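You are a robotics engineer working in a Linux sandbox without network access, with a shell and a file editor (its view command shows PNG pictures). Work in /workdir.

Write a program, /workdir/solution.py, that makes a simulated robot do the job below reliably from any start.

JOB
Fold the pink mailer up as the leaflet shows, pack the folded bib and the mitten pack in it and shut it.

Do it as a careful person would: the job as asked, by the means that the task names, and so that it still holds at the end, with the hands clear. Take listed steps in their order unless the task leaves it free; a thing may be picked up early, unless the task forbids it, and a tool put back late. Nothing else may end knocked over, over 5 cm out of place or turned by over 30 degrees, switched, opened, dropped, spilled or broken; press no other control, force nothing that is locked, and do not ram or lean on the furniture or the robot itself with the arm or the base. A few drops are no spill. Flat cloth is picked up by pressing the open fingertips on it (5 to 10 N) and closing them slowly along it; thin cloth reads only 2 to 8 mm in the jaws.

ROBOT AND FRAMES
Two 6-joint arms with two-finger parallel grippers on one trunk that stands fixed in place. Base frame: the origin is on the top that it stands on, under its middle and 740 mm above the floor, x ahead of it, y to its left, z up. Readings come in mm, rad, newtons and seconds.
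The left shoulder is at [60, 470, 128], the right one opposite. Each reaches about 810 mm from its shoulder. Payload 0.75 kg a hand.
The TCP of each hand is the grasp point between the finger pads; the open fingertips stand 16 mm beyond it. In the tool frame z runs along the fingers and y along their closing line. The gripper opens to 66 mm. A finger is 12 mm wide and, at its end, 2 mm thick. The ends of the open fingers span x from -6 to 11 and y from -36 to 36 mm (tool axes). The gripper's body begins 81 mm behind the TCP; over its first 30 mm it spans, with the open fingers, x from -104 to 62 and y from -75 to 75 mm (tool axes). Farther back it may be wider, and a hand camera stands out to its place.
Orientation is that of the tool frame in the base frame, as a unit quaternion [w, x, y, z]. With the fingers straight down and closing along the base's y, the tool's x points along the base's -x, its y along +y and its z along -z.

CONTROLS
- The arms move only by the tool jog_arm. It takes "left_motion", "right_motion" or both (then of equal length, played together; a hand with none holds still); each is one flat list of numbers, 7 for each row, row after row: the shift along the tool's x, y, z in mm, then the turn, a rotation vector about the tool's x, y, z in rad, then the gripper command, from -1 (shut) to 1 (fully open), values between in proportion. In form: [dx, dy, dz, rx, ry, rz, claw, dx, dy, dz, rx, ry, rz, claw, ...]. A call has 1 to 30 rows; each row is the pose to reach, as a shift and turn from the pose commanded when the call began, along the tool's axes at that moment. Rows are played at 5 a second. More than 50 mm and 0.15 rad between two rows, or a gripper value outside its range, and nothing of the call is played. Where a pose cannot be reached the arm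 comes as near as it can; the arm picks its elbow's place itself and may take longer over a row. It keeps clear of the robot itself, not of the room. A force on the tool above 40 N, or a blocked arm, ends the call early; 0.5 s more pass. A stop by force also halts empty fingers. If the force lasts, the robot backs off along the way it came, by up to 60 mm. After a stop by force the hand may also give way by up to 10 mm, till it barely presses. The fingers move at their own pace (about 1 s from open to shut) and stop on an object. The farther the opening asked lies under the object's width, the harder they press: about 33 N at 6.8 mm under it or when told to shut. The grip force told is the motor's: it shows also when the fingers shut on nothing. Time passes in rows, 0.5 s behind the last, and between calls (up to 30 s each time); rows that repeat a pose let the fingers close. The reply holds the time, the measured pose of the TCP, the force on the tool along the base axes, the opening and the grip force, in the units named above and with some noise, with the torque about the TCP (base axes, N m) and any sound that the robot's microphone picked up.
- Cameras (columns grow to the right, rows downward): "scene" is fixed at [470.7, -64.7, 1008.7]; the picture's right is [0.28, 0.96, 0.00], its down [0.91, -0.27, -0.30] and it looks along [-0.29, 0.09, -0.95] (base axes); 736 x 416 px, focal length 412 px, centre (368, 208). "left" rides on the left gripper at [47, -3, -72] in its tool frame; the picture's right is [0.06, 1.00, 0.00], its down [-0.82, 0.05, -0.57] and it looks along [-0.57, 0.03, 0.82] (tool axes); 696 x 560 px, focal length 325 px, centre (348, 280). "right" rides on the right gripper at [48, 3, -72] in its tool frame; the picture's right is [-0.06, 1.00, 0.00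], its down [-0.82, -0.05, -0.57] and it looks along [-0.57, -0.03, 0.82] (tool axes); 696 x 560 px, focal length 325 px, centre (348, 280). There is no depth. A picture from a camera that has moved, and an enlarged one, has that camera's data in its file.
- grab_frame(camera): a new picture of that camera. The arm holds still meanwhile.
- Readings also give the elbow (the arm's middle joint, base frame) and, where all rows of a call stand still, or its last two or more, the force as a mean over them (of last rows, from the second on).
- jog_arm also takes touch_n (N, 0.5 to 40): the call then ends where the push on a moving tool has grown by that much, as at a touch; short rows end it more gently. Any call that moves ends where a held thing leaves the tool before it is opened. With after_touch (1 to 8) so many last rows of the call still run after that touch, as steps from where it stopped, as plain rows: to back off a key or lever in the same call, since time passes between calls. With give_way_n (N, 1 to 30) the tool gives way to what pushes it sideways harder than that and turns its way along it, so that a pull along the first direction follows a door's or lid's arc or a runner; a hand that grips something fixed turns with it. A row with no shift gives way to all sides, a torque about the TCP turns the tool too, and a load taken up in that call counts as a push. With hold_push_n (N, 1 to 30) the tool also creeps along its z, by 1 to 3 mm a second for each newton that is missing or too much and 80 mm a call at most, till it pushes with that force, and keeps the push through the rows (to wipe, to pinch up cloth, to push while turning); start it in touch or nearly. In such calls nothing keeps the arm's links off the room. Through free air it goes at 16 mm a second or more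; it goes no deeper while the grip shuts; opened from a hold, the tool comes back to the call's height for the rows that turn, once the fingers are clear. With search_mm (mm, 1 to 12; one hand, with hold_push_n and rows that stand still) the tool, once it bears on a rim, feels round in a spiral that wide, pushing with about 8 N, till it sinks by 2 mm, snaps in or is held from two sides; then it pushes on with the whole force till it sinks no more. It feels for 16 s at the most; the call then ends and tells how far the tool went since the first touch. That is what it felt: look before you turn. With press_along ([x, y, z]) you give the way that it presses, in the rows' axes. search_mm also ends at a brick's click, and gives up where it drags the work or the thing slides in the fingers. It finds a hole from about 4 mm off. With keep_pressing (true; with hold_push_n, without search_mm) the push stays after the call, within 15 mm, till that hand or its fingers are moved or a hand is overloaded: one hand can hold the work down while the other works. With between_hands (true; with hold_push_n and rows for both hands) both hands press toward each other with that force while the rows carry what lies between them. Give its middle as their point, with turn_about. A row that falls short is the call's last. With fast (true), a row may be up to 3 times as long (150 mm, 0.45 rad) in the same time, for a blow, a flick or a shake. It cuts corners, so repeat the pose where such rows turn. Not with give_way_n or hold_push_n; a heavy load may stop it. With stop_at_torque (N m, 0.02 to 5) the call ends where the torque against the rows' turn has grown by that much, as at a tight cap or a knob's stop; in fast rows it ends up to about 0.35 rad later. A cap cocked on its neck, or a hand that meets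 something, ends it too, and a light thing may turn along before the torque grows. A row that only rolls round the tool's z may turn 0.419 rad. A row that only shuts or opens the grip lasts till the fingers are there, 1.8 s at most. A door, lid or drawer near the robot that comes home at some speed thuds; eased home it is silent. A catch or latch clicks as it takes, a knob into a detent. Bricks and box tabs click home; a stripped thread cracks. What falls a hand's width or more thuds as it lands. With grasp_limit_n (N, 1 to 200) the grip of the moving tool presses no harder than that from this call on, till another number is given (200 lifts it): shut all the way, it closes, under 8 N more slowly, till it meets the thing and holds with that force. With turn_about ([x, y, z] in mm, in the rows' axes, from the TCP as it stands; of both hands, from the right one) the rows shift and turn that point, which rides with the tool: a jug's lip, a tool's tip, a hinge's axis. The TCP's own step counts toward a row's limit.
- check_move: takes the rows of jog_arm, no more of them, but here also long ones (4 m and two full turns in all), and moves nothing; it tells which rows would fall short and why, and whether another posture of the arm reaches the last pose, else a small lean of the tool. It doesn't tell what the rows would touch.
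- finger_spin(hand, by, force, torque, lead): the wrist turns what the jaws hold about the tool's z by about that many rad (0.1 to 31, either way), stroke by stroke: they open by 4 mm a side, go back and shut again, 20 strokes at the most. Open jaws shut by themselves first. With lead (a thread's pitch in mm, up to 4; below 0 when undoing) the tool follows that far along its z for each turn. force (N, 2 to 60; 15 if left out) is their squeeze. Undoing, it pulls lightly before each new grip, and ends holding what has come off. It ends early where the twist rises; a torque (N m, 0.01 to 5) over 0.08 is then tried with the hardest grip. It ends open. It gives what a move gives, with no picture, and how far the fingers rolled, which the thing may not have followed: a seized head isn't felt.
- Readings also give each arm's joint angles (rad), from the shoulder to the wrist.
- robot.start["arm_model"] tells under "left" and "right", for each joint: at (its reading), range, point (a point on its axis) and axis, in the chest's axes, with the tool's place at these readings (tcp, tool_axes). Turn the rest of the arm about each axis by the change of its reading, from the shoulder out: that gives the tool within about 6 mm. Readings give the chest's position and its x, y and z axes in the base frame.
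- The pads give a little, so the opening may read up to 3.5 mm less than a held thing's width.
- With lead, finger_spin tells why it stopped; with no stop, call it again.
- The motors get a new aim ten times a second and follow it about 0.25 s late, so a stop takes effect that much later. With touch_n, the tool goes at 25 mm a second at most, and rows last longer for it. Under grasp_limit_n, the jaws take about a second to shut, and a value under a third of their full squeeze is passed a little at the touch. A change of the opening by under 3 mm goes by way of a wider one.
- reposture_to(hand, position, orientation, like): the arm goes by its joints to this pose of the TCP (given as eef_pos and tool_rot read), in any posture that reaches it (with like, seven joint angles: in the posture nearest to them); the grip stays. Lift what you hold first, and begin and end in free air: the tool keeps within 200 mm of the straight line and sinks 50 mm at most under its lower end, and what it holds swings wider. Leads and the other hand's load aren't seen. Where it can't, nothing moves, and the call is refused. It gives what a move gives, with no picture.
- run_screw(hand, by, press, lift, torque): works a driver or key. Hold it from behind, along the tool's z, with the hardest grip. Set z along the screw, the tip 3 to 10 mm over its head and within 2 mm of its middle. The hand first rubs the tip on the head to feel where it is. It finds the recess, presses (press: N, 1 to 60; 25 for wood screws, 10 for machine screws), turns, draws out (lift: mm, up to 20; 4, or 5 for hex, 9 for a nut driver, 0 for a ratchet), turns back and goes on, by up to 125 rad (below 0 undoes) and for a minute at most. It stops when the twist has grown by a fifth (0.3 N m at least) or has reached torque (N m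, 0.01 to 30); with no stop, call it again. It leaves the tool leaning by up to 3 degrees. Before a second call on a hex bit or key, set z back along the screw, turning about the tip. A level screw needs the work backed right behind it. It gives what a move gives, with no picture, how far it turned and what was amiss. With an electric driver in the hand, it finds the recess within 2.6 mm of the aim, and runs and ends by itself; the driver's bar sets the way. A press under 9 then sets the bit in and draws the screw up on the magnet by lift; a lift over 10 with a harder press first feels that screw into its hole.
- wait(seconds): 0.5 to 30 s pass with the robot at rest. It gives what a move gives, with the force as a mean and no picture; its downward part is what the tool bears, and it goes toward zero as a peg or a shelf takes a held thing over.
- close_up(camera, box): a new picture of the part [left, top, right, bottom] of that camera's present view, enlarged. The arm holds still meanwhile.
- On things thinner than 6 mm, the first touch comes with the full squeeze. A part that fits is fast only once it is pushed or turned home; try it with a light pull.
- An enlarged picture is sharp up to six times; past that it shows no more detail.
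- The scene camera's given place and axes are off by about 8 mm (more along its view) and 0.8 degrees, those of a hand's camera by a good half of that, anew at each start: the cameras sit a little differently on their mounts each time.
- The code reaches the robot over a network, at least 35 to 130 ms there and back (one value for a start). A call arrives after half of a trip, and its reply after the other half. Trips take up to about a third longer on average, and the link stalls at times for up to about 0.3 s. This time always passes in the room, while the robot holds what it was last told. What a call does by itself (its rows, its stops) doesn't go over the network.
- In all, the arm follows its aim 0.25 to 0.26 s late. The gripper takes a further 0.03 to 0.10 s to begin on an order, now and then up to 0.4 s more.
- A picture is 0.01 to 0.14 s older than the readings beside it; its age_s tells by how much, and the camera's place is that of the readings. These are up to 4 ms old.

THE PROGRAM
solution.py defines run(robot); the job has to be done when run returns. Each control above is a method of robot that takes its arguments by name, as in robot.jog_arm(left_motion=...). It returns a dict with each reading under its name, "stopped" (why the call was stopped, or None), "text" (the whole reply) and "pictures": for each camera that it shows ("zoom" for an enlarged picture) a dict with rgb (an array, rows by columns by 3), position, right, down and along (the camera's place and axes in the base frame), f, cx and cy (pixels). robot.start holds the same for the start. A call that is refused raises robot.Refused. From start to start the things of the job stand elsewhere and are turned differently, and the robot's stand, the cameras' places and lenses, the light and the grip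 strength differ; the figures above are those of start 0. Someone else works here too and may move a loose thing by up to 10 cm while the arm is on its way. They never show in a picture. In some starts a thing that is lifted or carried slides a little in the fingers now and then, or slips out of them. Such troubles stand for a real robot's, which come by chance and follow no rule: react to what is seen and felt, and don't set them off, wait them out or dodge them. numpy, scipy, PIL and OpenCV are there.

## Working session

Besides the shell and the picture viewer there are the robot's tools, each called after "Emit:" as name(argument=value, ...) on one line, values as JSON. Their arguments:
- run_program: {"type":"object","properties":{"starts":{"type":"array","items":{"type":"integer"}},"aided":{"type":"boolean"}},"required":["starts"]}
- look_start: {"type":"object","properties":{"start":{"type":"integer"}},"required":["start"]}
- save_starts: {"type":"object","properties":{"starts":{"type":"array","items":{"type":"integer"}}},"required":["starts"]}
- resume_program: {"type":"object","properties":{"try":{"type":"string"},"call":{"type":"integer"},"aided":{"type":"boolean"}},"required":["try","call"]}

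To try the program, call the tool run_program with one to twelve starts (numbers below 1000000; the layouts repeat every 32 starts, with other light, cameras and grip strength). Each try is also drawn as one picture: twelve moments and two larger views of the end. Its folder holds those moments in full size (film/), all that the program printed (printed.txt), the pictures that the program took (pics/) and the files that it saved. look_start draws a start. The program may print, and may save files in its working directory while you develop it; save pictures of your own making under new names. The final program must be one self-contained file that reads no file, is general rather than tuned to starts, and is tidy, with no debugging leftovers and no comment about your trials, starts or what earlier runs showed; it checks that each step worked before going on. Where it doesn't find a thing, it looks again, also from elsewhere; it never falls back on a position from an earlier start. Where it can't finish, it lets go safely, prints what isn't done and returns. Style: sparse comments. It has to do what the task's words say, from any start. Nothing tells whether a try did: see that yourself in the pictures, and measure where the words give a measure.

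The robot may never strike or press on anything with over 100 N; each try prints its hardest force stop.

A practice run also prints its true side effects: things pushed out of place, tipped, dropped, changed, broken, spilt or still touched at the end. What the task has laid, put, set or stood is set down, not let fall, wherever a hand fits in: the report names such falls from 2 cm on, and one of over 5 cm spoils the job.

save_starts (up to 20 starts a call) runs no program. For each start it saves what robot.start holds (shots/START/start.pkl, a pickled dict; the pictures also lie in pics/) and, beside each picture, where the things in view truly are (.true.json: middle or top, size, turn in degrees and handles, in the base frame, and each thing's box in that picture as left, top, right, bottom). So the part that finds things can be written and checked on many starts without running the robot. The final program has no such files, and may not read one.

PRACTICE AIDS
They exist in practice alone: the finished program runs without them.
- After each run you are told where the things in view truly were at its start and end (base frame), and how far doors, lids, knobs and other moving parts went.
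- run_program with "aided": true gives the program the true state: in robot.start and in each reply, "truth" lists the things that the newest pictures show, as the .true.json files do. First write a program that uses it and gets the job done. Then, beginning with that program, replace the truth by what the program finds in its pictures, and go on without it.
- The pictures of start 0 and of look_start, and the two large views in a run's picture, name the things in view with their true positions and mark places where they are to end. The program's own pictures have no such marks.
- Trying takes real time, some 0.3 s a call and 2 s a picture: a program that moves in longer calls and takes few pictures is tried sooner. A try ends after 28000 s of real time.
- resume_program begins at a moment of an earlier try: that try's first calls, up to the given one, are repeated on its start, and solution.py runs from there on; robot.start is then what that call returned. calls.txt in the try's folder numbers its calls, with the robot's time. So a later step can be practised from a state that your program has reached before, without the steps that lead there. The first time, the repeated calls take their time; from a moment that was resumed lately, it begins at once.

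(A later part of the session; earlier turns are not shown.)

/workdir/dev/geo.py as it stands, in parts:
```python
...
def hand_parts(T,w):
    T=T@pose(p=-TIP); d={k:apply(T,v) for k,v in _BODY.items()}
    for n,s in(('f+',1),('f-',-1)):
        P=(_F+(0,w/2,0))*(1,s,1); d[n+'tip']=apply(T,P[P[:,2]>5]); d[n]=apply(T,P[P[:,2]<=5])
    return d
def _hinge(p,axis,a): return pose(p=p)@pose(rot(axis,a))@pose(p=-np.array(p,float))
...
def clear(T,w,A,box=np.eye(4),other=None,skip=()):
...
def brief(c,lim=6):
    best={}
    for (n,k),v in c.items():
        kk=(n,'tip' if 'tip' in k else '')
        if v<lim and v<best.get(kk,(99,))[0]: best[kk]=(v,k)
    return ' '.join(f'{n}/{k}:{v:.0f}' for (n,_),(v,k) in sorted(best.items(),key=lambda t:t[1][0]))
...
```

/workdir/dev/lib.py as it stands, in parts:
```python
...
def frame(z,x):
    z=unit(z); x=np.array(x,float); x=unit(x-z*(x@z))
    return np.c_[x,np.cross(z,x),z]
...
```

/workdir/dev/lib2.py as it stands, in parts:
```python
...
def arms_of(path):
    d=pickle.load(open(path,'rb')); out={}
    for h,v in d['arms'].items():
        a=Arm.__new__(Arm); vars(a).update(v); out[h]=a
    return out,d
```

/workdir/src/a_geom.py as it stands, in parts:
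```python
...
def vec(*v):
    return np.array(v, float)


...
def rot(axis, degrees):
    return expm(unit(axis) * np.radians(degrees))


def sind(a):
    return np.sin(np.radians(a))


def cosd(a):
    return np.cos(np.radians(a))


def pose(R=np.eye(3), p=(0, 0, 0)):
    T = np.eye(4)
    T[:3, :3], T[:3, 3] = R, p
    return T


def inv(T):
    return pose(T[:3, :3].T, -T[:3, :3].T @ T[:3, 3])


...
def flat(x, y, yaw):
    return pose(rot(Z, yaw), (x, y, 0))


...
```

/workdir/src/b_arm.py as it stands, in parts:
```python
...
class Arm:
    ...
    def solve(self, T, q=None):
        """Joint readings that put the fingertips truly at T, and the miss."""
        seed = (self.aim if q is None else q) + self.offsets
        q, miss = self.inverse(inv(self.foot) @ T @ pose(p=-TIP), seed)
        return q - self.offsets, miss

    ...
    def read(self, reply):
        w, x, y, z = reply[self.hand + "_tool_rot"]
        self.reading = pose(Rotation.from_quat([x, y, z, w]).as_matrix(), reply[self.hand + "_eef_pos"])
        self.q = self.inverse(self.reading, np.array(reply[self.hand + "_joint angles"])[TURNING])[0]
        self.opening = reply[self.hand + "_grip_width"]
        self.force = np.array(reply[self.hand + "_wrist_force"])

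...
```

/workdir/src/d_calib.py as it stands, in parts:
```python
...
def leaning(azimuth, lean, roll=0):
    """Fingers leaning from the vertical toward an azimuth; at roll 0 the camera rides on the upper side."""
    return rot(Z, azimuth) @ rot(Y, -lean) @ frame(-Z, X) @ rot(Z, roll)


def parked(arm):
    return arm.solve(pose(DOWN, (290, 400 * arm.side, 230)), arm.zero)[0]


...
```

```bash
cd /workdir; cat src/c_vision.py src/d_calib.py
```

```text
# ---------------------------------------------------------------- pictures

CARD = 3.0
# Half of the blank's outline; x runs from the lid to the front wall, y across.
OUTLINE = [
    [(106.3, 0), (107.5, 5.4), (112, 9.4), (117.2, 11), (117.2, 85), (115, 86.5), (113.5, 110), (99.2, 135),
     (61.6, 135), (57.7, 131)],
    [(55.5, 138), (55.5, 152)], [(51.2, 153), (48.3, 219.7), (39.2, 219.7)], [(17.4, 219.7), (0, 219.7)],
    [(0, 219.7), (-17.4, 219.7)], [(-39.2, 219.7), (-48.3, 219.7), (-51.2, 153)], [(-55.5, 152), (-55.5, 138)],
    [(-57.7, 131), (-61.6, 135), (-99.3, 135), (-113.6, 110.5), (-115.2, 86.5)],
    [(-121.6, 86), (-125, 95), (-131, 104), (-140.4, 113.8), (-151, 122.6), (-164.8, 131.5), (-197, 131.7),
     (-216.3, 78.5)],
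    [(-223.3, 73), (-257, 72.8), (-266, 71), (-274, 66), (-278, 59.5), (-279.7, 52), (-279.7, 0)]]
SLOTS = [[(x + 11.3 * s, 82.2 - 2.3 * s), (x - 11.3 * s, 82.2 - 2.3 * s)] for x in (-28.4, 28.4) for s in (1, -1)]
FINGER_CORNERS = vec((7.7, -33.6, 17.5), (-2.6, -33.6, 17.3), (7.7, 33.6, 17.5), (-2.6, 33.6, 17.3))


def edge_samples(lines, step=4.0):
    """Points along both halves of the given lines, with their outward normals."""
    points, normals = [], []
    for line in lines:
        for a, b in zip(vec(*line), vec(*line[1:])):
            length = np.linalg.norm(b - a)
            count = int(length / step) if length > 5 else 0
            for side in (1, -1):
                for k in range(count):
                    x, y = a + (b - a) * (k + 0.5) / count
                    points.append((x, y * side, CARD))
                    normals.append(((b - a)[1] / length, -(b - a)[0] / length * side, 0))
    return vec(*points), vec(*normals)


BLANK_EDGES = edge_samples(OUTLINE + SLOTS)


def camera_pose(picture):
    return pose(orthonormal(np.c_[picture["right"], picture["down"], picture["along"]]), picture["position"])


def pixels(picture, P):
    """Pixels of points given in the camera's axes."""
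    return P[..., :2] / np.maximum(P[..., 2:], 1) * picture["f"] + (picture["cx"], picture["cy"])


def on_plane(picture, camera, uv, height):
    uv = np.asarray(uv, float)
    rays = np.c_[(uv - (picture["cx"], picture["cy"])) / picture["f"], np.ones(len(uv))] @ camera[:3, :3].T
    return camera[:3, 3] + rays * ((height - camera[2, 3]) / np.minimum(rays[:, 2], -0.05))[:, None]


def sample(image, uv):
    return cv2.remap(image, (uv[..., 0] - 0.5).astype("f4"), (uv[..., 1] - 0.5).astype("f4"), cv2.INTER_LINEAR,
                     borderMode=cv2.BORDER_REPLICATE)


def magenta(rgb):
    r, g, b = np.moveaxis(rgb.astype("f4"), 2, 0)
    return r + b - 2 * g


def pink_mask(rgb):
    smooth = cv2.GaussianBlur(rgb, (0, 0), 1.0)
    share = magenta(smooth) / (smooth.sum(2) + 40.0)
    return share > max(0.06, 0.5 * np.percentile(share, 99.5))


def find_blank(picture, camera):
    """Rough pose of the flat blank, by trying all turns of its shape on the pink area."""
    scale, half = 4.0, 200
    grid = (np.dstack(np.meshgrid(*[np.arange(-half, half)] * 2, indexing="ij")) * scale)
    ground = np.dstack([grid, np.full(grid.shape[:2], CARD)])
    uv = pixels(picture, apply(inv(camera), ground))
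    pink = sample(pink_mask(picture["rgb"]).astype("f4"), uv)
    bright = sample(picture["rgb"].max(2).astype("f4"), uv)
    seen = (uv > 0).all(2) & (uv < picture["rgb"].shape[1::-1]).all(2) & (bright > 0.4 * np.median(bright[pink > 0.5]))
    score = ((2 * pink - 1) * seen).astype("f4")
    half_outline = vec(*[p for line in OUTLINE for p in line])
    shape = np.r_[half_outline, half_outline[::-1] * (1, -1)]
    best = (-np.inf,)
    for yaw in range(-180, 180, 3):
        template = np.zeros((151, 151), "f4")
        corners = shape @ rot(Z, yaw)[:2, :2].T / scale + 75
        cv2.fillPoly(template, [np.round(corners[:, ::-1]).astype("i4")], 1.0)
        _, value, _, (j, i) = cv2.minMaxLoc(cv2.matchTemplate(score, template, cv2.TM_CCORR))
        best = max(best, (value / template.sum(), (i + 75 - half) * scale, (j + 75 - half) * scale, yaw))
    return flat(*best[1:]), best[0]


def fit_blank(picture, guess, reaches=(40, 30, 22, 15, 10, 7, 5, 4, 3, 3), edges=BLANK_EDGES):
    """Pose of the flat blank in the camera's axes, the middle of what was seen, and the share of edges found."""
    colour, bright = magenta(picture["rgb"]), picture["rgb"].max(2).astype("f4")
    level, dark, T = np.percentile(colour, 97), 0.33 * np.percentile(bright, 90), guess
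    for reach in reaches:
        P, N = apply(T, edges[0]), edges[1] @ T[:3, :3].T
        uv = pixels(picture, P)
        inside = (P[:, 2] > 30) & (uv > 4).all(1) & (uv < vec(*colour.shape[::-1]) - 4).all(1)
        if inside.sum() < 30:
            return guess, guess[:3, 3], 0.0
        P, N, uv = P[inside], N[inside], uv[inside]
        n = (pixels(picture, P + 0.1 * np.cross(T[:3, 2], N)) - uv)[:, ::-1] * (1, -1)
        n *= (np.sign(((pixels(picture, P + 0.1 * N) - uv) * n).sum(1)) / np.linalg.norm(n, axis=1))[:, None]
        steps = np.arange(-reach - 1, reach + 1.01, 0.5)
        profile = sample(cv2.GaussianBlur(colour, (0, 0), max(0.8, reach / 12)), uv[:, None] + steps[:, None] * n[:, None])
        fall, steps = profile[:, :-2] - profile[:, 2:], steps[1:-1]
        k = np.clip((fall * np.exp(-0.5 * (steps / reach) ** 2)).argmax(1), 1, len(steps) - 2)
        a, b, c = (fall[np.arange(len(k)), k + d] for d in (-1, 0, 1))
        shift = steps[k] + 0.25 * np.clip((a - c) / np.minimum(a - 2 * b + c, -1e-6), -2, 2)
        beyond = sample(bright, (uv + (shift + 9)[:, None] * n)[:, None])[:, 0]
        good = (b > 0.1 * level / max(1, reach / 10)) & (beyond > dark)
        if good.sum() < 30:
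            return guess, guess[:3, 3], 0.0
        P, n, shift = P[good], n[good], shift[good]
        pull = np.c_[n, -(n * P[:, :2]).sum(1) / P[:, 2]] * picture["f"] / P[:, 2:]
        middle, x = P.mean(0), np.zeros(6)
        J = np.c_[pull, np.cross(P - middle, pull)]
        for _ in range(6):
            rest = shift - J @ x
            spread = max(0.35, 1.5 * np.median(abs(rest)))
            w = 1 / (1 + (rest / spread / 1.5) ** 2) ** 2 / spread ** 2
            x = np.linalg.solve(J.T @ (J * w[:, None]) + np.diag([0.01] * 3 + [300] * 3), J.T @ (w * shift))
        T = pose(expm(x[3:]), middle + x[:3]) @ pose(p=-middle) @ T
    return T, middle, (abs(shift - J @ x) < 1).sum() / inside.sum()


def find_finger_corners(pictures):
    """The two inner corners of each open fingertip, in pixels."""
    stack = np.sort([cv2.GaussianBlur(p["rgb"][..., 0].astype("f4"), (0, 0), 0.7) for p in pictures], axis=0)
    light = stack[-max(1, len(pictures) // 3):].mean(0)
    width = light.shape[1]
    dark = light < 0.5 * (np.median(light[150:280, 300:400]) + np.percentile(light[280:420], 10))
    labels = cv2.connectedComponents(cv2.morphologyEx(dark.astype("u1"), cv2.MORPH_OPEN, np.ones((3, 3))))[1]

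    def edge(a, b, outward):
        shares, steps = np.linspace(0, 1, 14), np.arange(-7, 7.01, 0.25)
        for _ in range(2):
            n = unit(b - a)[::-1] * (1, -1)
            n *= np.sign(n @ outward)
            rise = np.diff(sample(light, (a + shares[:, None] * (b - a))[:, None] + steps[:, None] * n), axis=1)
            rise = np.maximum(rise - 0.5 * rise.max(1, keepdims=True), 1e-9)
            slope, level = np.polyfit(shares, rise @ (steps[1:] - 0.125) / rise.sum(1), 1)
            a, b = a + level * n, b + (level + slope) * n
        return np.cross([*a, 1], [*b, 1])

    corners = []
    for side, columns in ((-1, slice(120, width // 2)), (1, slice(width // 2, width - 120))):
        part = np.zeros_like(labels)
        part[130:340, columns] = labels[130:340, columns]
        points = np.argwhere(part == np.bincount(part[part > 0]).argmax())[:, ::-1] + 0.5
        a = points[(points @ (0.6 * side, 0.8)).argmin()]
        near = points[np.linalg.norm(points - a, axis=1) < 60]
        b = near[(near @ (0.99 * side, 0.13)).argmin()]
        end = edge(a + 0.2 * (b - a), a + 0.8 * (b - a), (-side, 0))
        for flank in (edge(a + (12 * side, 2), a + (45 * side, 11), (0, -1)),
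                      edge(b + (3 * side, 7), b + (18 * side, 42), (-side, 0))):
            crossing = np.cross(end, flank)
            corners.append(crossing[:2] / crossing[2])
    return vec(*corners)


# ---------------------------------------------------------------- calibration

DOWN = frame(-Z, -X)
CAMERA = vec(47, 0, -72) - TIP
ERROR_SPREAD = vec(4, 4, 5, 0.8, 0.8, 2, 1.5, 1.5, 4, 2, 3, 6, 6, 6, 0.5, 0.5, 0.5)


def leaning(azimuth, lean, roll=0):
    """Fingers leaning from the vertical toward an azimuth; at roll 0 the camera rides on the upper side."""
    return rot(Z, azimuth) @ rot(Y, -lean) @ frame(-Z, X) @ rot(Z, roll)


def parked(arm):
    return arm.solve(pose(DOWN, (290, 400 * arm.side, 230)), arm.zero)[0]


def viewpoints(arm, blank, count):
    """Reachable views of the blank whose joint angles differ as much as they can."""
    rng, found = np.random.default_rng(0), []
    for _ in range(600):
        R = leaning(arm.side * rng.uniform(-165, -15), rng.uniform(0, 55), rng.uniform(-180, 180))
        sight = R @ unit((-0.45, 0, 0.9))
        spot = apply(blank, (rng.uniform(-20, 30), arm.side * rng.uniform(-10, 70), 0))
        tip = spot - sight * rng.uniform(190, 290) - R @ CAMERA
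        if sight[2] > -0.65 or tip[2] < 70 or min(np.hypot(*(tip - k * R[:, 2])[:2]) for k in (0, 110, 220)) < 170:
            continue
        q, miss = arm.solve(pose(R, tip), parked(arm))
        if miss < 1 and abs(q[3]) < 1.2 and 0.45 < q[2] and 0.45 < q[4] < 2.1 and abs(q[5]) < 2.8:
            found.append(q)
        if len(found) == 50:
            break
    if len(found) < count:
        raise Failed("the mailer lies out of the hands' sight")
    found, weight = vec(*found), vec(3, 2, 1.5, 2, 2, 0.6)
    chosen = [found[np.linalg.norm((found - found.mean(0)) * weight, axis=1).argmin()]]
    while len(chosen) < count:
        gaps = np.linalg.norm((found[:, None] - chosen) * weight, axis=2).min(1)
        chosen.append(found[gaps.argmax()])
    return sorted(chosen, key=lambda q: q[5])


def solve_errors(rig, views, corners, blank):
    """Errors of both arms and the blank's pose, from views of the blank and of the fingertips."""
    def residuals(x):
        out = [x[:34] / np.tile(ERROR_SPREAD, 2) * 0.35]
        sheet = blank @ flat(*x[34:])
        for i, hand in enumerate(HANDS):
            arm = rig[hand]
            arm.set_errors(x[17 * i:17 * i + 17])
            for view in views[hand]:
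                camera = arm.correction(view["q"]) @ camera_pose(view["picture"]) @ arm.mount
                error = inv(view["blank"] @ inv(sheet) @ camera)
                out += [apply(error, view["middle"]) - view["middle"], np.degrees(logm(error[:3, :3])) * 4]
            if hand in corners:
                seat, picture, seen = corners[hand]
                out.append(1.5 * (pixels(picture, apply(inv(seat @ arm.mount), FINGER_CORNERS)) - seen).ravel())
        return np.concatenate(out)

    fit = least_squares(residuals, np.r_[rig["left"].errors, rig["right"].errors, 0, 0, 0], max_nfev=8)
    return blank @ flat(*fit.x[34:]), np.sqrt(np.mean(residuals(fit.x)[34:] ** 2))


def calibrate(rig, blank, count=8):
    views, corners = {hand: [] for hand in HANDS}, {}
    for hand in HANDS:
        arm, offset = rig[hand], np.eye(4)
        for q in viewpoints(arm, blank, count):
            rig.swing({hand: q})
            picture = rig.picture(hand)
            camera = arm.correction(arm.q) @ camera_pose(picture) @ arm.mount
            rough, _ = find_blank(picture, camera)
            fits = [fit_blank(picture, inv(camera) @ guess) for guess in (offset @ blank, rough)]
            seen, middle, share = max(fits, key=lambda fit: fit[2])
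            if share > 0.5:
                views[hand].append(dict(q=arm.q, picture=picture, blank=seen, middle=middle,
                                        seat=inv(arm.reading) @ camera_pose(picture)))
                offset = camera @ seen @ inv(blank)
        rig.swing({hand: parked(arm)})
        seats = np.mean([view["seat"] for view in views[hand]], axis=0)
        corners[hand] = (pose(orthonormal(seats[:3, :3]), seats[:3, 3]), picture,
                         find_finger_corners([view["picture"] for view in views[hand]]))
    blank, rest = solve_errors(rig, views, corners, blank)
    print("calibrated", [len(v) for v in views.values()], round(rest, 2))
    return blank
```

```bash
cd /workdir; cat dev/dbg.py dev/mk.sh dev/dry.py dev/geo.py dev/lib2.py dev/mont.py
```

```text
# ---- development helpers
import pickle, os
np.set_printoptions(precision=1, suppress=True, linewidth=200)
TRUTH = {}
SEEN = set()
def short(n): return n.replace('pink mailer ', '').replace('right ', 'R').replace('left ', 'L').replace(' wall', '').replace('wall ', '').replace(' ', '_')
class Spy:
    def __init__(s, robot): s._r = robot; s.start = robot.start; s.Refused = robot.Refused; s.calls = 0; s.note(robot.start)
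    def note(s, r):
        if 'truth' in r:
            SEEN.clear()
            for t in r['truth']: TRUTH[short(t['name'])] = t; SEEN.add(short(t['name']))
        if r.get('stopped'): print('   STOP', r['stopped'][:150])
        extra = [l[:160] for l in r['text'].split('\n') if l and 'left_eef_pos' in r and not l.startswith(('clock', 'left_', 'right_', 'chest', 'left joints', 'right joints', 'stop'))]
        if extra: print('   TXT', extra)
        return r
    def __getattr__(s, n):
        def f(**k): s.calls += 1; return s.note(getattr(s._r, n)(**k))
        return f
def true_box():
    m = TRUTH['pink_mailer']; return flat(*m['centre'][:2], m['yaw'] - 90)
def angles():
    m = TRUTH.get('pink_mailer')
    if not m: return ''
    return f"B{m['centre'][0]:.0f},{m['centre'][1]:.0f},{m['centre'][2]:.0f} {m['yaw']-90:.0f}° " + (f"t{m['tilt']} " if m['tilt'] else '') + ' '.join(f"{n}{'' if n in SEEN else '?'}={t['now']:.0f}" for n, t in sorted(TRUTH.items()) if abs(t.get('now', 0)) > 0.4)
def fm(v,n=1): return ','.join(f'{x:.{n}f}' for x in np.round(v,n)+0)
def show(rig, tag, box, *hands):
    o = f"#{rig.robot.calls} {tag}"
    for h in hands:
        a = rig[h]; T = inv(box) @ a.tip; G = inv(box) @ a.target
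        o += f" |{h[0]} {fm(G[:3,3],0)} e {fm(T[:3,3]-G[:3,3])} F {fm(box[:3,:3].T@a.force,0)}" + (f" w{a.opening:.1f}" if 0.5<a.opening<65 else '')
    print(o, '|', angles())
def save(rig, name, **more):
    pickle.dump(dict(more, arms=rig.arms if False else {h: {k: v for k, v in vars(a).items()} for h, a in rig.arms.items()}), open(name + '.pkl', 'wb'))
    print('saved', name, 'at call', rig.robot.calls)
def restore(robot, blob):
    d = pickle.loads(blob); rig = Rig.__new__(Rig); rig.robot = robot; rig.reply = robot.start; rig.arms = {}
    for h, v in d['arms'].items():
        a = Arm.__new__(Arm); vars(a).update(v); rig.arms[h] = a
        q = a.q; a.read(robot.start)
        if apart(a.tip_at(q), a.tip)[0] > 1:
            a.command, a.aim, a.anchored, a.push, a.heading = a.reading, a.q, False, NO_PUSH, np.zeros(6); a.grip = -1 if a.opening < 8 else 1
    return rig, d
import atexit
LOG = []
_play = Rig.play
def _logged(s, tracks, *a, **k):
    r = _play(s, tracks, *a, **k)
    LOG.append(dict(call=s.robot.calls, moved=list(tracks), reply={k: v for k, v in s.reply.items() if k not in ('pictures', 'text')},
                    **{h: dict(q=x.q, aim=x.aim, command=x.command, heading=x.heading.copy(), n=len(tracks.get(h, [])), last=[t[0] for t in tracks.get(h, [])[-3:]]) for h, x in s.arms.items()}))
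    return r
Rig.play = _logged
def dump_log(): pickle.dump(LOG, open('log.pkl', 'wb'))
#!/bin/bash
# mk.sh experiment.py [state.pkl]
cd /workdir
cat src/[a-y]_*.py dev/dbg.py > solution.py
if [ -n "$2" ]; then python3 -c "import sys;print('BLOB =',repr(open('$2','rb').read()))" >> solution.py; fi
cat $1 >> solution.py
python3 -m py_compile solution.py
# kinematic dry run of solution.py (needs a BLOB state)
import runpy,sys,io,contextlib,numpy as np,pickle,traceback
G=runpy.run_path('/workdir/solution.py'); g=G['run'].__globals__
class Refused(Exception): pass
class Fake:
    Refused=Refused
    def __init__(s):
        d=pickle.loads(G['BLOB']); s.cmd={h:v['command'].copy() for h,v in d['arms'].items()}; s.t=0
        s.arms={}
        for h,v in d['arms'].items():
            a=G['Arm'].__new__(G['Arm']); vars(a).update(v); s.arms[h]=a
        s.q={h:a.q for h,a in s.arms.items()}; s.g={h:a.grip for h,a in s.arms.items()}; s.start=s.reply(); s.n=0
    def reply(s):
        r={'stopped':None,'text':'','clock':s.t,'pictures':{k:None for k in('left','right','scene','zoom')}}
        for h,a in s.arms.items():
            s.q[h]=a.inverse(s.cmd[h],s.q[h])[0]; T=a.nominal(s.q[h]+a.lag[:,0]*a.gravity(s.q[h])); x,y,z,w=G['Rotation'].from_matrix(T[:3,:3]).as_quat()
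            r.update({h+'_eef_pos':T[:3,3],h+'_tool_rot':[w,x,y,z],h+'_joint angles':np.insert(s.q[h],2,0),h+'_grip_width':33*(1+s.g[h]),h+'_wrist_force':[0,0,0]})
        return r
    def jog_arm(s,**k):
        s.n+=1
        for h in s.cmd:
            mm=k.get(h+"_motion")
            if mm is None: continue
            m=np.array(mm).reshape(-1,7); prev=np.eye(4); f=3 if k.get('fast') else 1
            for r in m:
                T=G['pose'](G['expm'](r[3:6]),r[:3]); dd,aa=G['apart'](prev,T); prev=T
                if dd>50*f or aa>.15*f: raise Refused(f'row too long {dd} {aa}')
                s.q[h]=s.arms[h].inverse(s.cmd[h]@T,s.q[h])[0]
            s.cmd[h]=s.cmd[h]@T; s.g[h]=m[-1,6]
        s.t+=len(m)*.2+.6
        return s.reply()
    def reposture_to(s,hand,position,orientation,like=None):
        w,x,y,z=orientation; s.cmd[hand]=G['pose'](G['Rotation'].from_quat([x,y,z,w]).as_matrix(),position); s.t+=1; return s.reply()
    def wait(s,seconds): s.t+=seconds; return s.reply()
    def grab_frame(s,camera): return s.reply()
    def close_up(s,**k): return s.reply()
import collections; g['TRUTH'].update({k:{'now':20.0} for k in 'front back lid tuck_flap Rfront_ear Lfront_ear Rback_ear Lback_ear Router Rtop Rinner Louter Ltop Linner Rlid_wing Llid_wing'.split()})
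f=Fake(); o=io.StringIO(); import os; os.chdir('/tmp')
try:
    with contextlib.redirect_stdout(o): G['run'](f)
    print('dry ok',f.n,'moves',round(f.t),'s')
except Exception: print(o.getvalue()[-400:]); print(traceback.format_exc()[-700:])
if len(sys.argv)>1: print(o.getvalue())
# offline geometry: hand point cloud, card panels, pole
from scipy.spatial import cKDTree
def _loft(a,b,step=7):
    # a,b = (x0,x1,y0,y1,z)
    P=[]; n=int(abs(a[4]-b[4])/step)+2
    for k,t in enumerate(np.linspace(0,1,n)):
        x0,x1,y0,y1,z=np.array(a)*(1-t)+np.array(b)*t
        xs=np.linspace(x0,x1,int((x1-x0)/step)+2); ys=np.linspace(y0,y1,int(abs(y1-y0)/step)+2)
        P+=[(x,y,z) for i,x in enumerate(xs) for j,y in enumerate(ys) if k in(0,n-1) or i in(0,len(xs)-1) or j in(0,len(ys)-1)]
    return np.array(P)
_F=np.r_[_loft((-3,8,0,2,17),(-32,28,5,30,-53),5),_loft((-32,28,5,30,-60),(-30,30,0,36,-81),9)]
_BODY={'rail':_loft((-28,28,-75,75,-81),(-28,28,-75,75,-111),10),'cam':_loft((30,62,-22,22,-65),(30,62,-22,22,-111),10),
       'bracket':_loft((-104,-28,-30,30,-100),(-104,-28,-30,30,-142),12),'wrist':_loft((-38,38,-38,38,-111),(-38,38,-38,38,-215),14)}
def hand_parts(T,w):
    T=T@pose(p=-TIP); d={k:apply(T,v) for k,v in _BODY.items()}
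    for n,s in(('f+',1),('f-',-1)):
        P=(_F+(0,w/2,0))*(1,s,1); d[n+'tip']=apply(T,P[P[:,2]>5]); d[n]=apply(T,P[P[:,2]<=5])
    return d
def _hinge(p,axis,a): return pose(p=p)@pose(rot(axis,a))@pose(p=-np.array(p,float))
def panels(A):
    g=lambda k:A.get(k,0); h=1.3; out={'base':(np.eye(4),[(-54,-88),(54,-88),(54,88),(-54,88)])}
    fw=_hinge((54,0,h),-Y,g('front')); bw=_hinge((-54,0,h),Y,g('back')); lid=bw@_hinge((-116.7,0,h),Y,g('lid'))
    out['front']=(fw,[(54,-85),(117.2,-85),(117.2,85),(54,85)]); out['back']=(bw,[(-54,-85),(-116.7,-85),(-116.7,85),(-54,85)])
    out['lid']=(lid,[(-116.7,-77),(-222.5,-77),(-222.5,77),(-116.7,77)])
    out['tuck_flap']=(lid@_hinge((-222.5,0,h),Y,g('tuck_flap')),[(-222.5,-73),(-262,-72),(-276,-63),(-279.7,-52),(-279.7,52),(-276,63),(-262,72),(-222.5,73)])
    for n,s in(('R',1),('L',-1)):
        m=lambda P,sx=1:[(x*sx,y*s) for x,y in P]; ear=[(57.7,85),(115,85),(113.5,110),(99.2,135),(61.6,135),(57.7,131)]
        out[n+'front_ear']=(fw@_hinge((0,84.9*s,h),X*s,g(n+'front_ear')),m(ear)); out[n+'back_ear']=(bw@_hinge((0,84.9*s,h),X*s,g(n+'back_ear')),m(ear,-1))
        out[n+'lid_wing']=(lid@_hinge((0,77.2*s,h),X*s,g(n+'lid_wing')),m([(-120,77.2),(-121.6,86),(-125,95),(-131,104),(-140.4,113.8),(-151,122.6),(-164.8,131.5),(-197,131.7),(-216.5,77.2)]))
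        o=_hinge((0,88.3*s,h),X*s,g(n+'outer')); t=o@_hinge((0,151.25*s,h),X*s,g(n+'top')); i=t@_hinge((0,158.1*s,h),X*s,g(n+'inner'))
        out[n+'outer']=(o,m([(-55.5,88.3),(55.5,88.3),(55.5,151.2),(-55.5,151.2)])); out[n+'top']=(t,m([(-51,151.2),(51,151.2),(51,158.1),(-51,158.1)]))
        out[n+'inner']=(i,m([(-51,158.1),(51,158.1),(48.3,219.7),(39,223),(-39,223),(-48.3,219.7)]))
    return out
def _sd(P,T,poly):
    # signed clearance of a solid's points from a convex panel; negative = the solid crosses it
    Q=apply(inv(T),P); V=np.array(poly,float); E=np.roll(V,-1,0)-V; N=E[:,::-1]*(1,-1); N/=np.linalg.norm(N,axis=1)[:,None]
    if ((V.mean(0)-V)*N).sum()>0: N=-N
    e=((Q[:,None,:2]-V)*N).sum(2).max(1); z=Q[:,2]-1.3; ins=e<0
    if ins.any() and z[ins].min()<1.3 and z[ins].max()>-1.3:
        near=ins&(abs(z)<5)
        if near.any(): return -min(1.3-z[ins].min(),z[ins].max()+1.3,-e[near].min())
    return np.hypot(np.maximum(e,0),np.maximum(abs(z)-1.3,0)).min()
def clear(T,w,A,box=np.eye(4),other=None,skip=()):
    parts=hand_parts(T,w); out={}; pn=panels(A)
    for k,P in parts.items():
        Pb=apply(inv(box),P)
        for n,(M,poly) in pn.items():
            if n not in skip: out[n,k]=_sd(Pb,M,poly)
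        out['table',k]=P[:,2].min(); r=np.hypot(P[:,0],P[:,1])
        out['pole',k]=min((r-22).min(),np.maximum(r-50,P[:,2]-105).min())
        if other is not None: out['hand',k]=other.query(P)[0].min()-3
    return out
def cloud(T,w): return cKDTree(np.concatenate(list(hand_parts(T,w).values())))
def brief(c,lim=6):
    best={}
    for (n,k),v in c.items():
        kk=(n,'tip' if 'tip' in k else '')
        if v<lim and v<best.get(kk,(99,))[0]: best[kk]=(v,k)
    return ' '.join(f'{n}/{k}:{v:.0f}' for (n,_),(v,k) in sorted(best.items(),key=lambda t:t[1][0]))
def draw(items,name='/tmp/a.png',sc=1.15):
    # items: list of (angles, [(T,w),...]) in box frame; three views each
    rows=[]
    for A,hands in items:
        views=[]
        for u,v,o in((X,Z,(190,270)),(Y,Z,(200,270)),(Y,-X,(200,140))):
            im=np.full((int(290*sc),int(400*sc),3),255,'u1'); px=lambda P:np.round(np.c_[o[0]+P@u,o[1]-P@v]*sc).astype('i4')
            for (T,w),c in zip(hands,((200,120,0),(0,150,0))):
                for P in hand_parts(T,w).values(): cv2.polylines(im,[cv2.convexHull(px(P))],True,c,1,cv2.LINE_AA)
            for n,(M,poly) in panels(A).items(): cv2.polylines(im,[px(apply(M,[(x,y,1.3) for x,y in poly]))],True,(120,60,220),1,cv2.LINE_AA)
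            views.append(im)
        rows.append(np.hstack(views))
    cv2.imwrite(name,np.vstack(rows))
import glob,pickle,sys
_src=''.join(open(f).read() for f in sorted(glob.glob('/workdir/src/[a-y]_*.py')))
exec(compile(_src,'src','exec'))
np.set_printoptions(precision=2,suppress=True,linewidth=200)
def arms_of(path):
    d=pickle.load(open(path,'rb')); out={}
    for h,v in d['arms'].items():
        a=Arm.__new__(Arm); vars(a).update(v); out[h]=a
    return out,d
import sys,glob
from PIL import Image,ImageDraw
# usage: mont.py cols scale files...
cols=int(sys.argv[1]); sc=float(sys.argv[2]); fs=sys.argv[3:]
ims=[Image.open(f).convert('RGB') for f in fs]
ims=[i.resize((int(i.width*sc),int(i.height*sc)),Image.LANCZOS) for i in ims]
w=max(i.width for i in ims); rows=[ims[i:i+cols] for i in range(0,len(ims),cols)]
W=Image.new('RGB',(w*cols,sum(max(i.height for i in r) for r in rows))); d=ImageDraw.Draw(W); y=0;k=0
for r in rows:
    for j,i in enumerate(r):
        W.paste(i,(j*w,y)); d.text((j*w+3,y+2),fs[k].split('/')[-1][:-4],fill=(255,255,0)); k+=1
    y+=max(i.height for i in r)
W.save('/tmp/a.png')
```

```bash
cd /workdir; cat dev/e14.py dev/e15.py dev/e17.py dev/e4.py; ls runs; ls start0/pics
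```

```text
def run(robot):
    robot=Spy(robot); rig,d=restore(robot,BLOB); blank=d['blank']
    L,Rr=rig['left'],rig['right']; B=blank[:3,:3]
    H=lambda *p: blank@pose(leaning(90,35,-90),p)
    rig.swing({'right':Rr.solve(H(49,-40,30))[0]},grips={'right':-1})
    rig.move(30,right=[H(49,-40,3),Step(H(49,-40,3),(0,0,-14))])
    Rl=leaning(-90,20,90); low=vec(0,-34.6*np.sign(Rl[2,1]),0)
    T=lambda *p: blank@pose(Rl,vec(*p)-Rl@low)
    F=lambda *f: B@vec(*f)
    at=lambda: apply(inv(blank)@L.tip,low)
    ear=lambda: TRUTH['Rfront_ear']['now']
    sh=lambda tag: print(tag,fm(at()),'e',fm(B.T@(L.tip-L.target)[:3,3]),'F',fm(B.T@L.force,0),angles())
    rig.swing({'left':L.solve(T(72,141,25))[0]})
    def begin(f):
        rig.move(30,left=[T(72,140,6),T(72,140,.5),Step(T(72,140,.5),F(0,0,-2))])
        rig.move(15,left=[Step(T(72,136,.5),F(0,-4,-2))]); y=at()[1]
        return y,lambda a: Step(T(72,y-50+50*cosd(a),.3+50*sind(a)),F(0,-cosd(a),-sind(a))*f)
    for k in range(3):
        y,A=begin(8+2*k)
        rig.move(15,left=[A(0)])
        for a in(10,20,35,50): rig.move(15,left=[A(a)]); sh(a)
        rig.move(40,left=[A(50).T,T(72,135,55),T(72,150,30)]); sh('off')
        if ear()>15: break
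    else: return
    Rl=leaning(-90,55,90)
    rig.move(50,left=[T(95,150,20),T(95,145,3)]); 
    g=dict(touch_n=12)
    if not rig.move(25,options=g,left=[T(95,100,3)]): return
    sh('under')
    if not rig.move(25,options=g,left=[T(95,70,4)]): return
    sh('under'); rig.picture('right')
    Rl=leaning(-90,30,90)
    rig.move(30,left=[T(95,60,20)]); sh('up')
    rig.move(30,left=[T(85,60,30)]); sh('up'); rig.picture('right')
    rig.move(60,left=[T(135,60,30)]); sh('off')
    if TRUTH['front']['now']<12: return
    low=vec(0,0,0); Rl=leaning(-110,30,90)
    A=lambda a,r,f=0: T(54+r*cosd(a)+6*sind(a),50,1.2+r*sind(a)-6*cosd(a))
    rig.move(40,right=[H(49,-40,15),H(-30,-70,15),H(-30,-70,3),Step(H(-30,-70,3),(0,0,-12))],left=[Step(T(135,50,8),grip=-1)])
    rig.move(40,left=[A(12,56)]); sh('under')
    for top in(60,90,110,130,150):
        rig.move(50,left=[A(a,56) for a in range(top-40,top+1,10)]); sh(top)
        if top in(90,130): rig.picture('right')
        rig.move(50,left=[A(a,58) for a in range(top,top-61,-10) if a>=10]); sh('rel')
    for i in range(2): robot.wait(seconds=4); sh('wait')
    dump_log(); save(rig,'end',blank=blank)
def run(robot):
    robot=Spy(robot); rig,d=restore(robot,BLOB); blank=d['blank']
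    L,Rr=rig['left'],rig['right']; B=blank[:3,:3]
    H=lambda *p: blank@pose(leaning(90,35,-90),p)
    rig.swing({'right':Rr.solve(H(49,-40,30))[0]},grips={'right':-1})
    rig.move(30,right=[H(49,-40,3),Step(H(49,-40,3),(0,0,-16))])
    F=lambda *f: B@vec(*f)
    ear=lambda: TRUTH['Rfront_ear']['now']
    for az,lean,roll,grip,dn in((-90,20,90,1,2),(-90,20,90,1,7),(-90,35,90,1,2),(-90,50,90,1,2),(-65,35,90,1,2),(-115,35,90,1,2),(-90,30,90,-1,2),(-90,25,0,-1,2),(-90,5,90,1,2)):
        Rl=leaning(az,lean,roll); low=vec(0,-34.6*np.sign(Rl[2,1])*(grip>0),0)
        T=lambda *p: blank@pose(Rl,vec(*p)-Rl@low)
        at=lambda: apply(inv(blank)@L.tip,low)
        rig.swing({'left':L.solve(T(76,146,25))[0]},grips={'left':grip})
        rig.move(30,left=[T(76,144,6),T(76,142,.5),Step(T(76,142,.5),F(0,0,-2))])
        rig.move(15,left=[Step(T(76,137,.5),F(0,-5,-2)),Step(T(76,137,.5),F(0,-10,-dn))]); y,z=at()[1:]
        A=lambda a,f: Step(T(76,y-50+50*cosd(a),z+50*sind(a)),F(0,-cosd(a),-sind(a))*f)
        o=f'{az} {lean} {roll} g{grip} d{dn} y{y:.1f} z{z:.1f}'
        for f in(11,8,6,4,2,1):
            rig.move(15,left=[A(0,11),A(13,f)][(f<11):]); o+=f' f{f}[{fm(at()[1:]-(y,z))} {ear():.1f}° F{fm((B.T@L.force)[1:],0)}]'
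            if ear()<2: break
        print(o,angles()[:16])
        rig.move(40,left=[T(76,y,12),T(76,148,14)])
    dump_log(); save(rig,'end',blank=blank)
def run(robot):
    robot=Spy(robot); rig,d=restore(robot,BLOB); blank=d['blank']
    L,Rr=rig['left'],rig['right']; B=blank[:3,:3]
    Rl=leaning(-90,30,90); low=vec(0,-34.6*np.sign(Rl[2,1]),0)
    T=lambda *p: blank@pose(Rl,vec(*p)-Rl@low)
    sh=lambda tag: print(tag,'e',fm(B.T@(L.tip-L.target)[:3,3]),'F',fm(B.T@L.force,0),TRUTH['Rfront_ear']['now'],rig.reply['clock'])
    A=lambda a,r: T(85,85+r*cosd(a)+2*sind(a),1.2+r*sind(a)-2*cosd(a))
    for waits in([1],[3],[6],[20],[30,30,30]):
        rig.move(80,left=[A(a,44) for a in range(85,166,20)]); sh('in')
        for w in waits: robot.wait(seconds=w)
        rig.move(80,left=[A(a,46) for a in range(165,84,-20)]); sh(waits)
    robot.wait(seconds=20); sh('wait')
    rig.move(80,left=[A(85,70),A(165,70),A(165,44)]); 
    A=lambda a,r: T(85,85+r*cosd(a)-2*sind(a),1.2+r*sind(a)+2*cosd(a))
    Rl=leaning(-90,5,90)
    for a0 in(80,60,40,20):
        rig.move(80,left=[A(a,44) for a in range(140,a0-1,-20)]); sh(('back',a0))
        rig.move(80,left=[A(a,44) for a in range(a0,141,20)]); sh('rel')
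    dump_log(); save(rig,'end',blank=blank)
def run(robot):
    robot=Spy(robot); rig=Rig(robot)
    rig.swing({h:parked(rig[h]) for h in HANDS})
    pic=rig.picture('scene'); blank,sc=find_blank(pic,camera_pose(pic)); print(blank[:2,3],yaw_of(blank),sc)
    blank=calibrate(rig,blank); print(blank[:2,3],yaw_of(blank),angles())
    for h in HANDS: print(rig[h].errors,np.degrees(rig[h].sag)*10,np.degrees(rig[h].friction)*10,np.degrees(rig[h].bias)*10)
    save(rig,'cal',blank=blank)
    for h in HANDS:
        s=SIDE[h]; a=rig[h]
        for R in (leaning(-90*s,10,90*s),leaning(-90*s,45,0)):
            T=lambda *p: blank@pose(R,p)
            rig.swing({h:a.solve(T(0,30*s,60))[0]},grips={h:-1}); show(rig,'swing',blank,h); rig.settle(h); show(rig,'settle',blank,h)
            rig.move({h:[T(0,30*s,12)]},speed=50); show(rig,'z12',blank,h); rig.settle(h); show(rig,'settle',blank,h)
            for z in (6,4,2,0,-3):
                rig.move({h:[T(0,30*s,z)]},speed=15); show(rig,f'z{z}',blank,h)
            rig.move({h:[T(0,30*s,60)]},speed=50); show(rig,'up',blank,h)
        rig.swing({h:parked(a)})
003_start6
004_start10
005_start9
006_start4
007_start2
007_start6
008_start4
009_start4
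010_start4
011_start4
012_start4
013_start4
014_start4
015_start4
016_start4
017_start4
018_start4
019_start4
020_start4
021_start4
022_start4
023_start4
024_start4
000_left.json
000_left.png
000_right.json
000_right.png
000_scene.json
000_scene.png
```

View /workdir/start0/pics/000_scene.png

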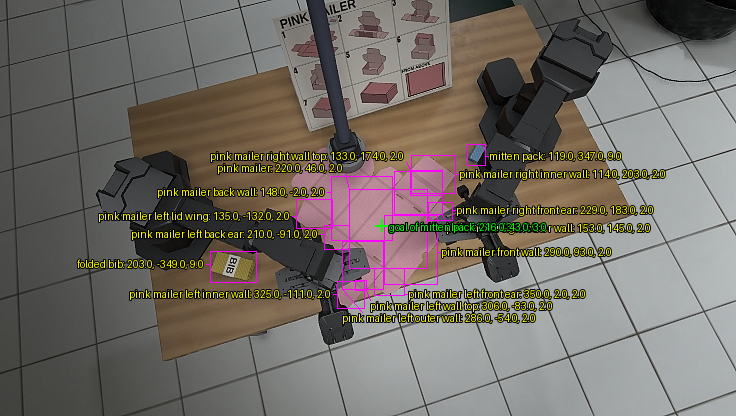

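```bash
cd /workdir; ls runs/024_start4 runs/008_start4 runs/013_start4; grep -rl "gift box" runs shots 2>/dev/null | head; grep -rh "gift box" runs 2>/dev/null | cut -c1-300 | head; ls pics | head; tail -3 runs/008_start4/calls.txt | cut -c1-200; cat shots/4/pics/*scene.true.json | head -c 1500
```

```text
runs/008_start4:
cal.pkl
calls.txt
film.png
printed.txt
solution.py

runs/013_start4:
calls.txt
film.png
log.pkl
printed.txt
solution.py

runs/024_start4:
calls.txt
end.pkl
film
film.png
log.pkl
printed.txt
solution.py
91 176.7 s jog_arm
92 179.0 s jog_arm
93 184.2 s jog_arm
{"time_s": 0.0, "things": [{"name": "pink mailer", "centre": [192.0, -13.0, 2.0], "size": [176.0, 108.0, 3.0], "yaw": 92.0, "tilt": 0, "foot_top_z": [0.0, 3.0], "box": [365, 154, 430, 214]}, {"name": "folded bib", "centre": [209.0, -343.0, 9.0], "size": [100.0, 52.0, 18.0], "yaw": 83.0, "tilt": 0, "foot_top_z": [0.0, 18.0], "box": [308, 103, 317, 119]}, {"name": "pink mailer inside", "top": [188.0, -13.0, 3.0], "size": [132.0, 81.0], "yaw": 92.0}, {"name": "mitten pack", "centre": [263.0, 398.0, 9.0], "size": [85.0, 50.0, 18.0], "yaw": 37.0, "tilt": 0, "foot_top_z": [0.0, 18.0], "box": [468, 283, 489, 314]}, {"name": "pink mailer left front ear", "centre": [280.0, -119.0, 2.0], "handles": [[277.0, -137.0, 2.0]], "moves": "turns", "axis": [-1.0, -0.04, 0.0], "pivot": [282.0, -95.0, 2.0], "now": -0.0, "shut_open": [90.0, 0.0], "box": [348, 175, 365, 191]}, {"name": "pink mailer front wall", "centre": [277.0, -10.0, 2.0], "moves": "turns", "axis": [0.04, -1.0, 0.0], "pivot": [246.0, -11.0, 2.0], "now": 0.0, "shut_open": [90.0, 0.0], "box": [352, 178, 397, 223]}, {"name": "pink mailer left outer wall", "centre": [197.0, -133.0, 2.0], "moves": "turns", "axis": [-1.0, -0.04, 0.0], "pivot": [196.0, -102.0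, 2.0], "now": -0.0, "shut_open": [90.0, 0.0], "box": [352, 141, 388, 177]}, {"name": "pink mailer left wall top", "centre": [198.0, -168.0, 2.0], "moves": "turns", "axis": [-1.0, -0.04, 0.0], "pivot": [198.0, -164.0, 2.0], "now": 0.0, "shut_open": [90.0, 0.0], "box": [352, 140, 374
```

```bash
cd /workdir; cat > dev/g2.py <<'E'
exec(open('/workdir/dev/lib2.py').read()); exec(open('/workdir/dev/geo.py').read())
box=flat(190,0,0)
def wallpt(th,r,y,off): return vec(-54-r*cosd(th)-off*sind(th),y,1.3+r*sind(th)-off*cosd(th))
def place(th,R,w,r,y):
    # acting finger: the one on the outer side; push it until it touches the wall's outer face
    n=vec(-sind(th),0,-cosd(th)); s=np.sign(R[:,1]@n); T=pose(R,wallpt(th,r,y,1.2)-R@vec(0,s*w/2,0))
    P=np.r_[tuple(v for k,v in hand_parts(T,w).items() if k.startswith('f+' if s>0 else 'f-'))]
    d=P-wallpt(th,0,0,1.2); rr=d@vec(-cosd(th),0,sind(th)); on=(P[:,1]<85.5)&(rr<63)
    T[:3,3]+=n*max(0,-(d@n)[on].min()); return T
for th,az,lean,roll,w in ((15,-90,57,85,66),(30,-90,60,75,66),(45,-90,62,62,66),(60,-88,62,45,60),(75,-85,62,25,50),(90,-85,62,0,40),(105,-90,62,-25,30),(115,-95,60,-40,30),(125,-100,58,-50,25)):
    T=box@place(th,leaning(az,lean,roll),w,42,75)
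    for e in range(-30,90,2):
        c=clear(T,w,dict(back=th,Rback_ear=e),box)
        if min(v for (n,k),v in c.items() if n=='Rback_ear')>-.3 and e>=0: break
    print(th,'ear',e,np.round((inv(box)@T)[:3,3]),brief({k:v for k,v in c.items() if k[0]!='Rback_ear'},12))
E
python3 dev/g2.py
```

```text
15 ear 44 [-94.  57.  33.] back/f+tip:-0 back/f+:2 table/f+tip:3 table/f+:6 lid/f+:10 lid/f+tip:12
30 ear 30 [-86.  59.  44.] back/f+tip:-0 back/f+:3 lid/f+:10 Rlid_wing/f+:10 lid/f+tip:12
45 ear 78 [-72.  61.  53.] back/f+tip:-0 back/f+:3 Rlid_wing/f+:8 lid/f+:9 lid/f+tip:11
60 ear 34 [-57.  66.  54.] back/f+tip:-0 Rlid_wing/cam:2 back/f+:2 lid/f+:8 lid/f+tip:10
75 ear 4 [-44.  72.  51.] Rlid_wing/cam:-7 back/f+tip:-0 back/f+:2 lid/f+:7 Rinner/bracket:8 table/bracket:9 lid/f+tip:10
90 ear 0 [-36.  77.  43.] Rlid_wing/cam:-10 back/f+tip:-0 back/f+:2 table/bracket:4 lid/f+:6 Rinner/bracket:8 lid/f+tip:9
105 ear 0 [-32.  78.  37.] Rlid_wing/cam:-9 table/bracket:-5 back/f+tip:-0 back/f+:2 lid/f+:6 Rinner/bracket:7 lid/f+tip:9
115 ear 0 [-27.  79.  32.] Rlid_wing/cam:-11 back/f+tip:-0 back/f+:2 table/bracket:3 lid/f+:6 lid/f+tip:9
125 ear 0 [-23.  79.  29.] Rlid_wing/cam:-13 back/f+tip:-0 back/f+:2 lid/f+:6 lid/f+tip:9
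```

```bash
cd /workdir; cat > dev/g2.py <<'E'
exec(open('/workdir/dev/lib2.py').read()); exec(open('/workdir/dev/geo.py').read())
box=flat(190,0,0)
arms,d=arms_of('dev/s4.pkl'); L=arms['left']
def wallpt(th,r,y,off): return vec(-54-r*cosd(th)-off*sind(th),y,1.3+r*sind(th)-off*cosd(th))
def place(th,R,w,r,y):
    n=vec(-sind(th),0,-cosd(th)); s=np.sign(R[:,1]@n); T=pose(R,wallpt(th,r,y,1.2)-R@vec(0,s*w/2,0))
    P=np.r_[tuple(v for k,v in hand_parts(T,w).items() if k.startswith('f+' if s>0 else 'f-'))]
    d=P-wallpt(th,0,0,1.2); rr=d@vec(-cosd(th),0,sind(th)); on=(P[:,1]<85.5)&(rr<63)
    T[:3,3]+=n*max(0,-(d@n)[on].min()); return T
q=parked(L)
for th,az,lean,w in ((15,-90,57,66),(30,-90,60,66),(45,-90,62,60),(60,-88,62,50),(75,-85,62,40),(90,-85,62,30),(105,-90,62,20),(115,-95,60,20),(125,-100,56,15),(135,-105,50,10),(145,-105,45,8)):
    z=leaning(az,lean)[:,2]; h=vec(-cosd(th),0,sind(th)); R=frame(z,-h); T=box@place(th,R,w,42,75)
    q,miss=L.solve(T,q)
    for e in range(-40,90,2):
        c=clear(T,w,dict(back=th,Rback_ear=e),box)
        n=_hinge((-54,0,1.3),Y,th)[:3,:3]@rot(X,e)@Z
        if n@(-z)<0.03: break
    print(th,'ear',e,np.round((inv(box)@T)[:3,3]),brief({k:v for k,v in c.items() if k[0]!='Rback_ear'},12),np.round(np.degrees(q)),round(miss))
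E
python3 dev/g2.py
```

```text
15 ear 32 [-89.  57.  33.] back/f-tip:-0 back/f-:1 table/f-tip:4 table/f-:6 lid/f-:9 Rlid_wing/f-:9 lid/f-tip:10 [  80.    7.  147. -173.   30.  109.] 77
30 ear 26 [-78.  60.  43.] back/f-tip:0 back/f-:0 Rlid_wing/f-:6 lid/f-:8 lid/f-tip:9 [  77.    6.  149. -173.   35.  124.] 94
45 ear 20 [-67.  64.  48.] back/f-tip:-0 back/f-:0 Rlid_wing/f-:2 lid/f-:7 lid/f-tip:9 [  74.    6.  151. -173.   38.  140.] 113
60 ear 12 [-56.  69.  48.] Rlid_wing/f-:-4 back/f-tip:-0 back/f-:0 lid/f-:6 lid/f-tip:8 Rlid_wing/f-tip:12 [  72.    5.  151. -173.   38.  155.] 109
75 ear 2 [-47.  74.  47.] back/f-tip:-0 back/f-:1 Rlid_wing/f-:1 lid/f-:5 lid/f-tip:8 Rlid_wing/f-tip:11 [  72.    5.  151. -173.   38.  170.] 93
90 ear -6 [-40.  76.  43.] back/f-tip:-0 back/f-:2 Rlid_wing/f-:4 lid/f-:5 lid/f-tip:8 Rlid_wing/f-tip:12 [  70.    5.  151. -173.   36.  174.] 81
105 ear -8 [-35.  76.  40.] back/f-tip:-0 back/f-:2 Rlid_wing/f-:4 lid/f-:6 lid/f-tip:8 Rlid_wing/f-tip:12 [  64.    3.  151. -173.   29.  174.] 123
115 ear -10 [-29.  77.  36.] back/f-tip:-0 back/f-:2 Rlid_wing/f-:4 lid/f-:5 lid/f-tip:8 Rlid_wing/f-tip:11 [  59.    1.  148. -173.   17.  174.] 157
125 ear -14 [-26.  77.  33.] back/f-tip:-0 Rlid_wing/f+:2 back/f-:3 lid/f-:5 lid/f-tip:8 Rlid_wing/f-tip:11 [  64.    1.  142. -173.    3.  174.] 140
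135 ear -24 [-23.  77.  29.] Rlid_wing/f+:-14 back/f-tip:-0 back/f+:4 lid/f-:5 lid/f-tip:8 Rlid_wing/f-tip:11 [ 57.   9. 136. -83. -36. 106.] 0
145 ear -36 [-19.  77.  25.] Rlid_wing/f+:-8 back/f+tip:-0 back/f+:0 lid/f-:7 lid/f+tip:8 Rlid_wing/f-tip:11 [ 58.   9. 134. -94. -32. 131.] 0
```

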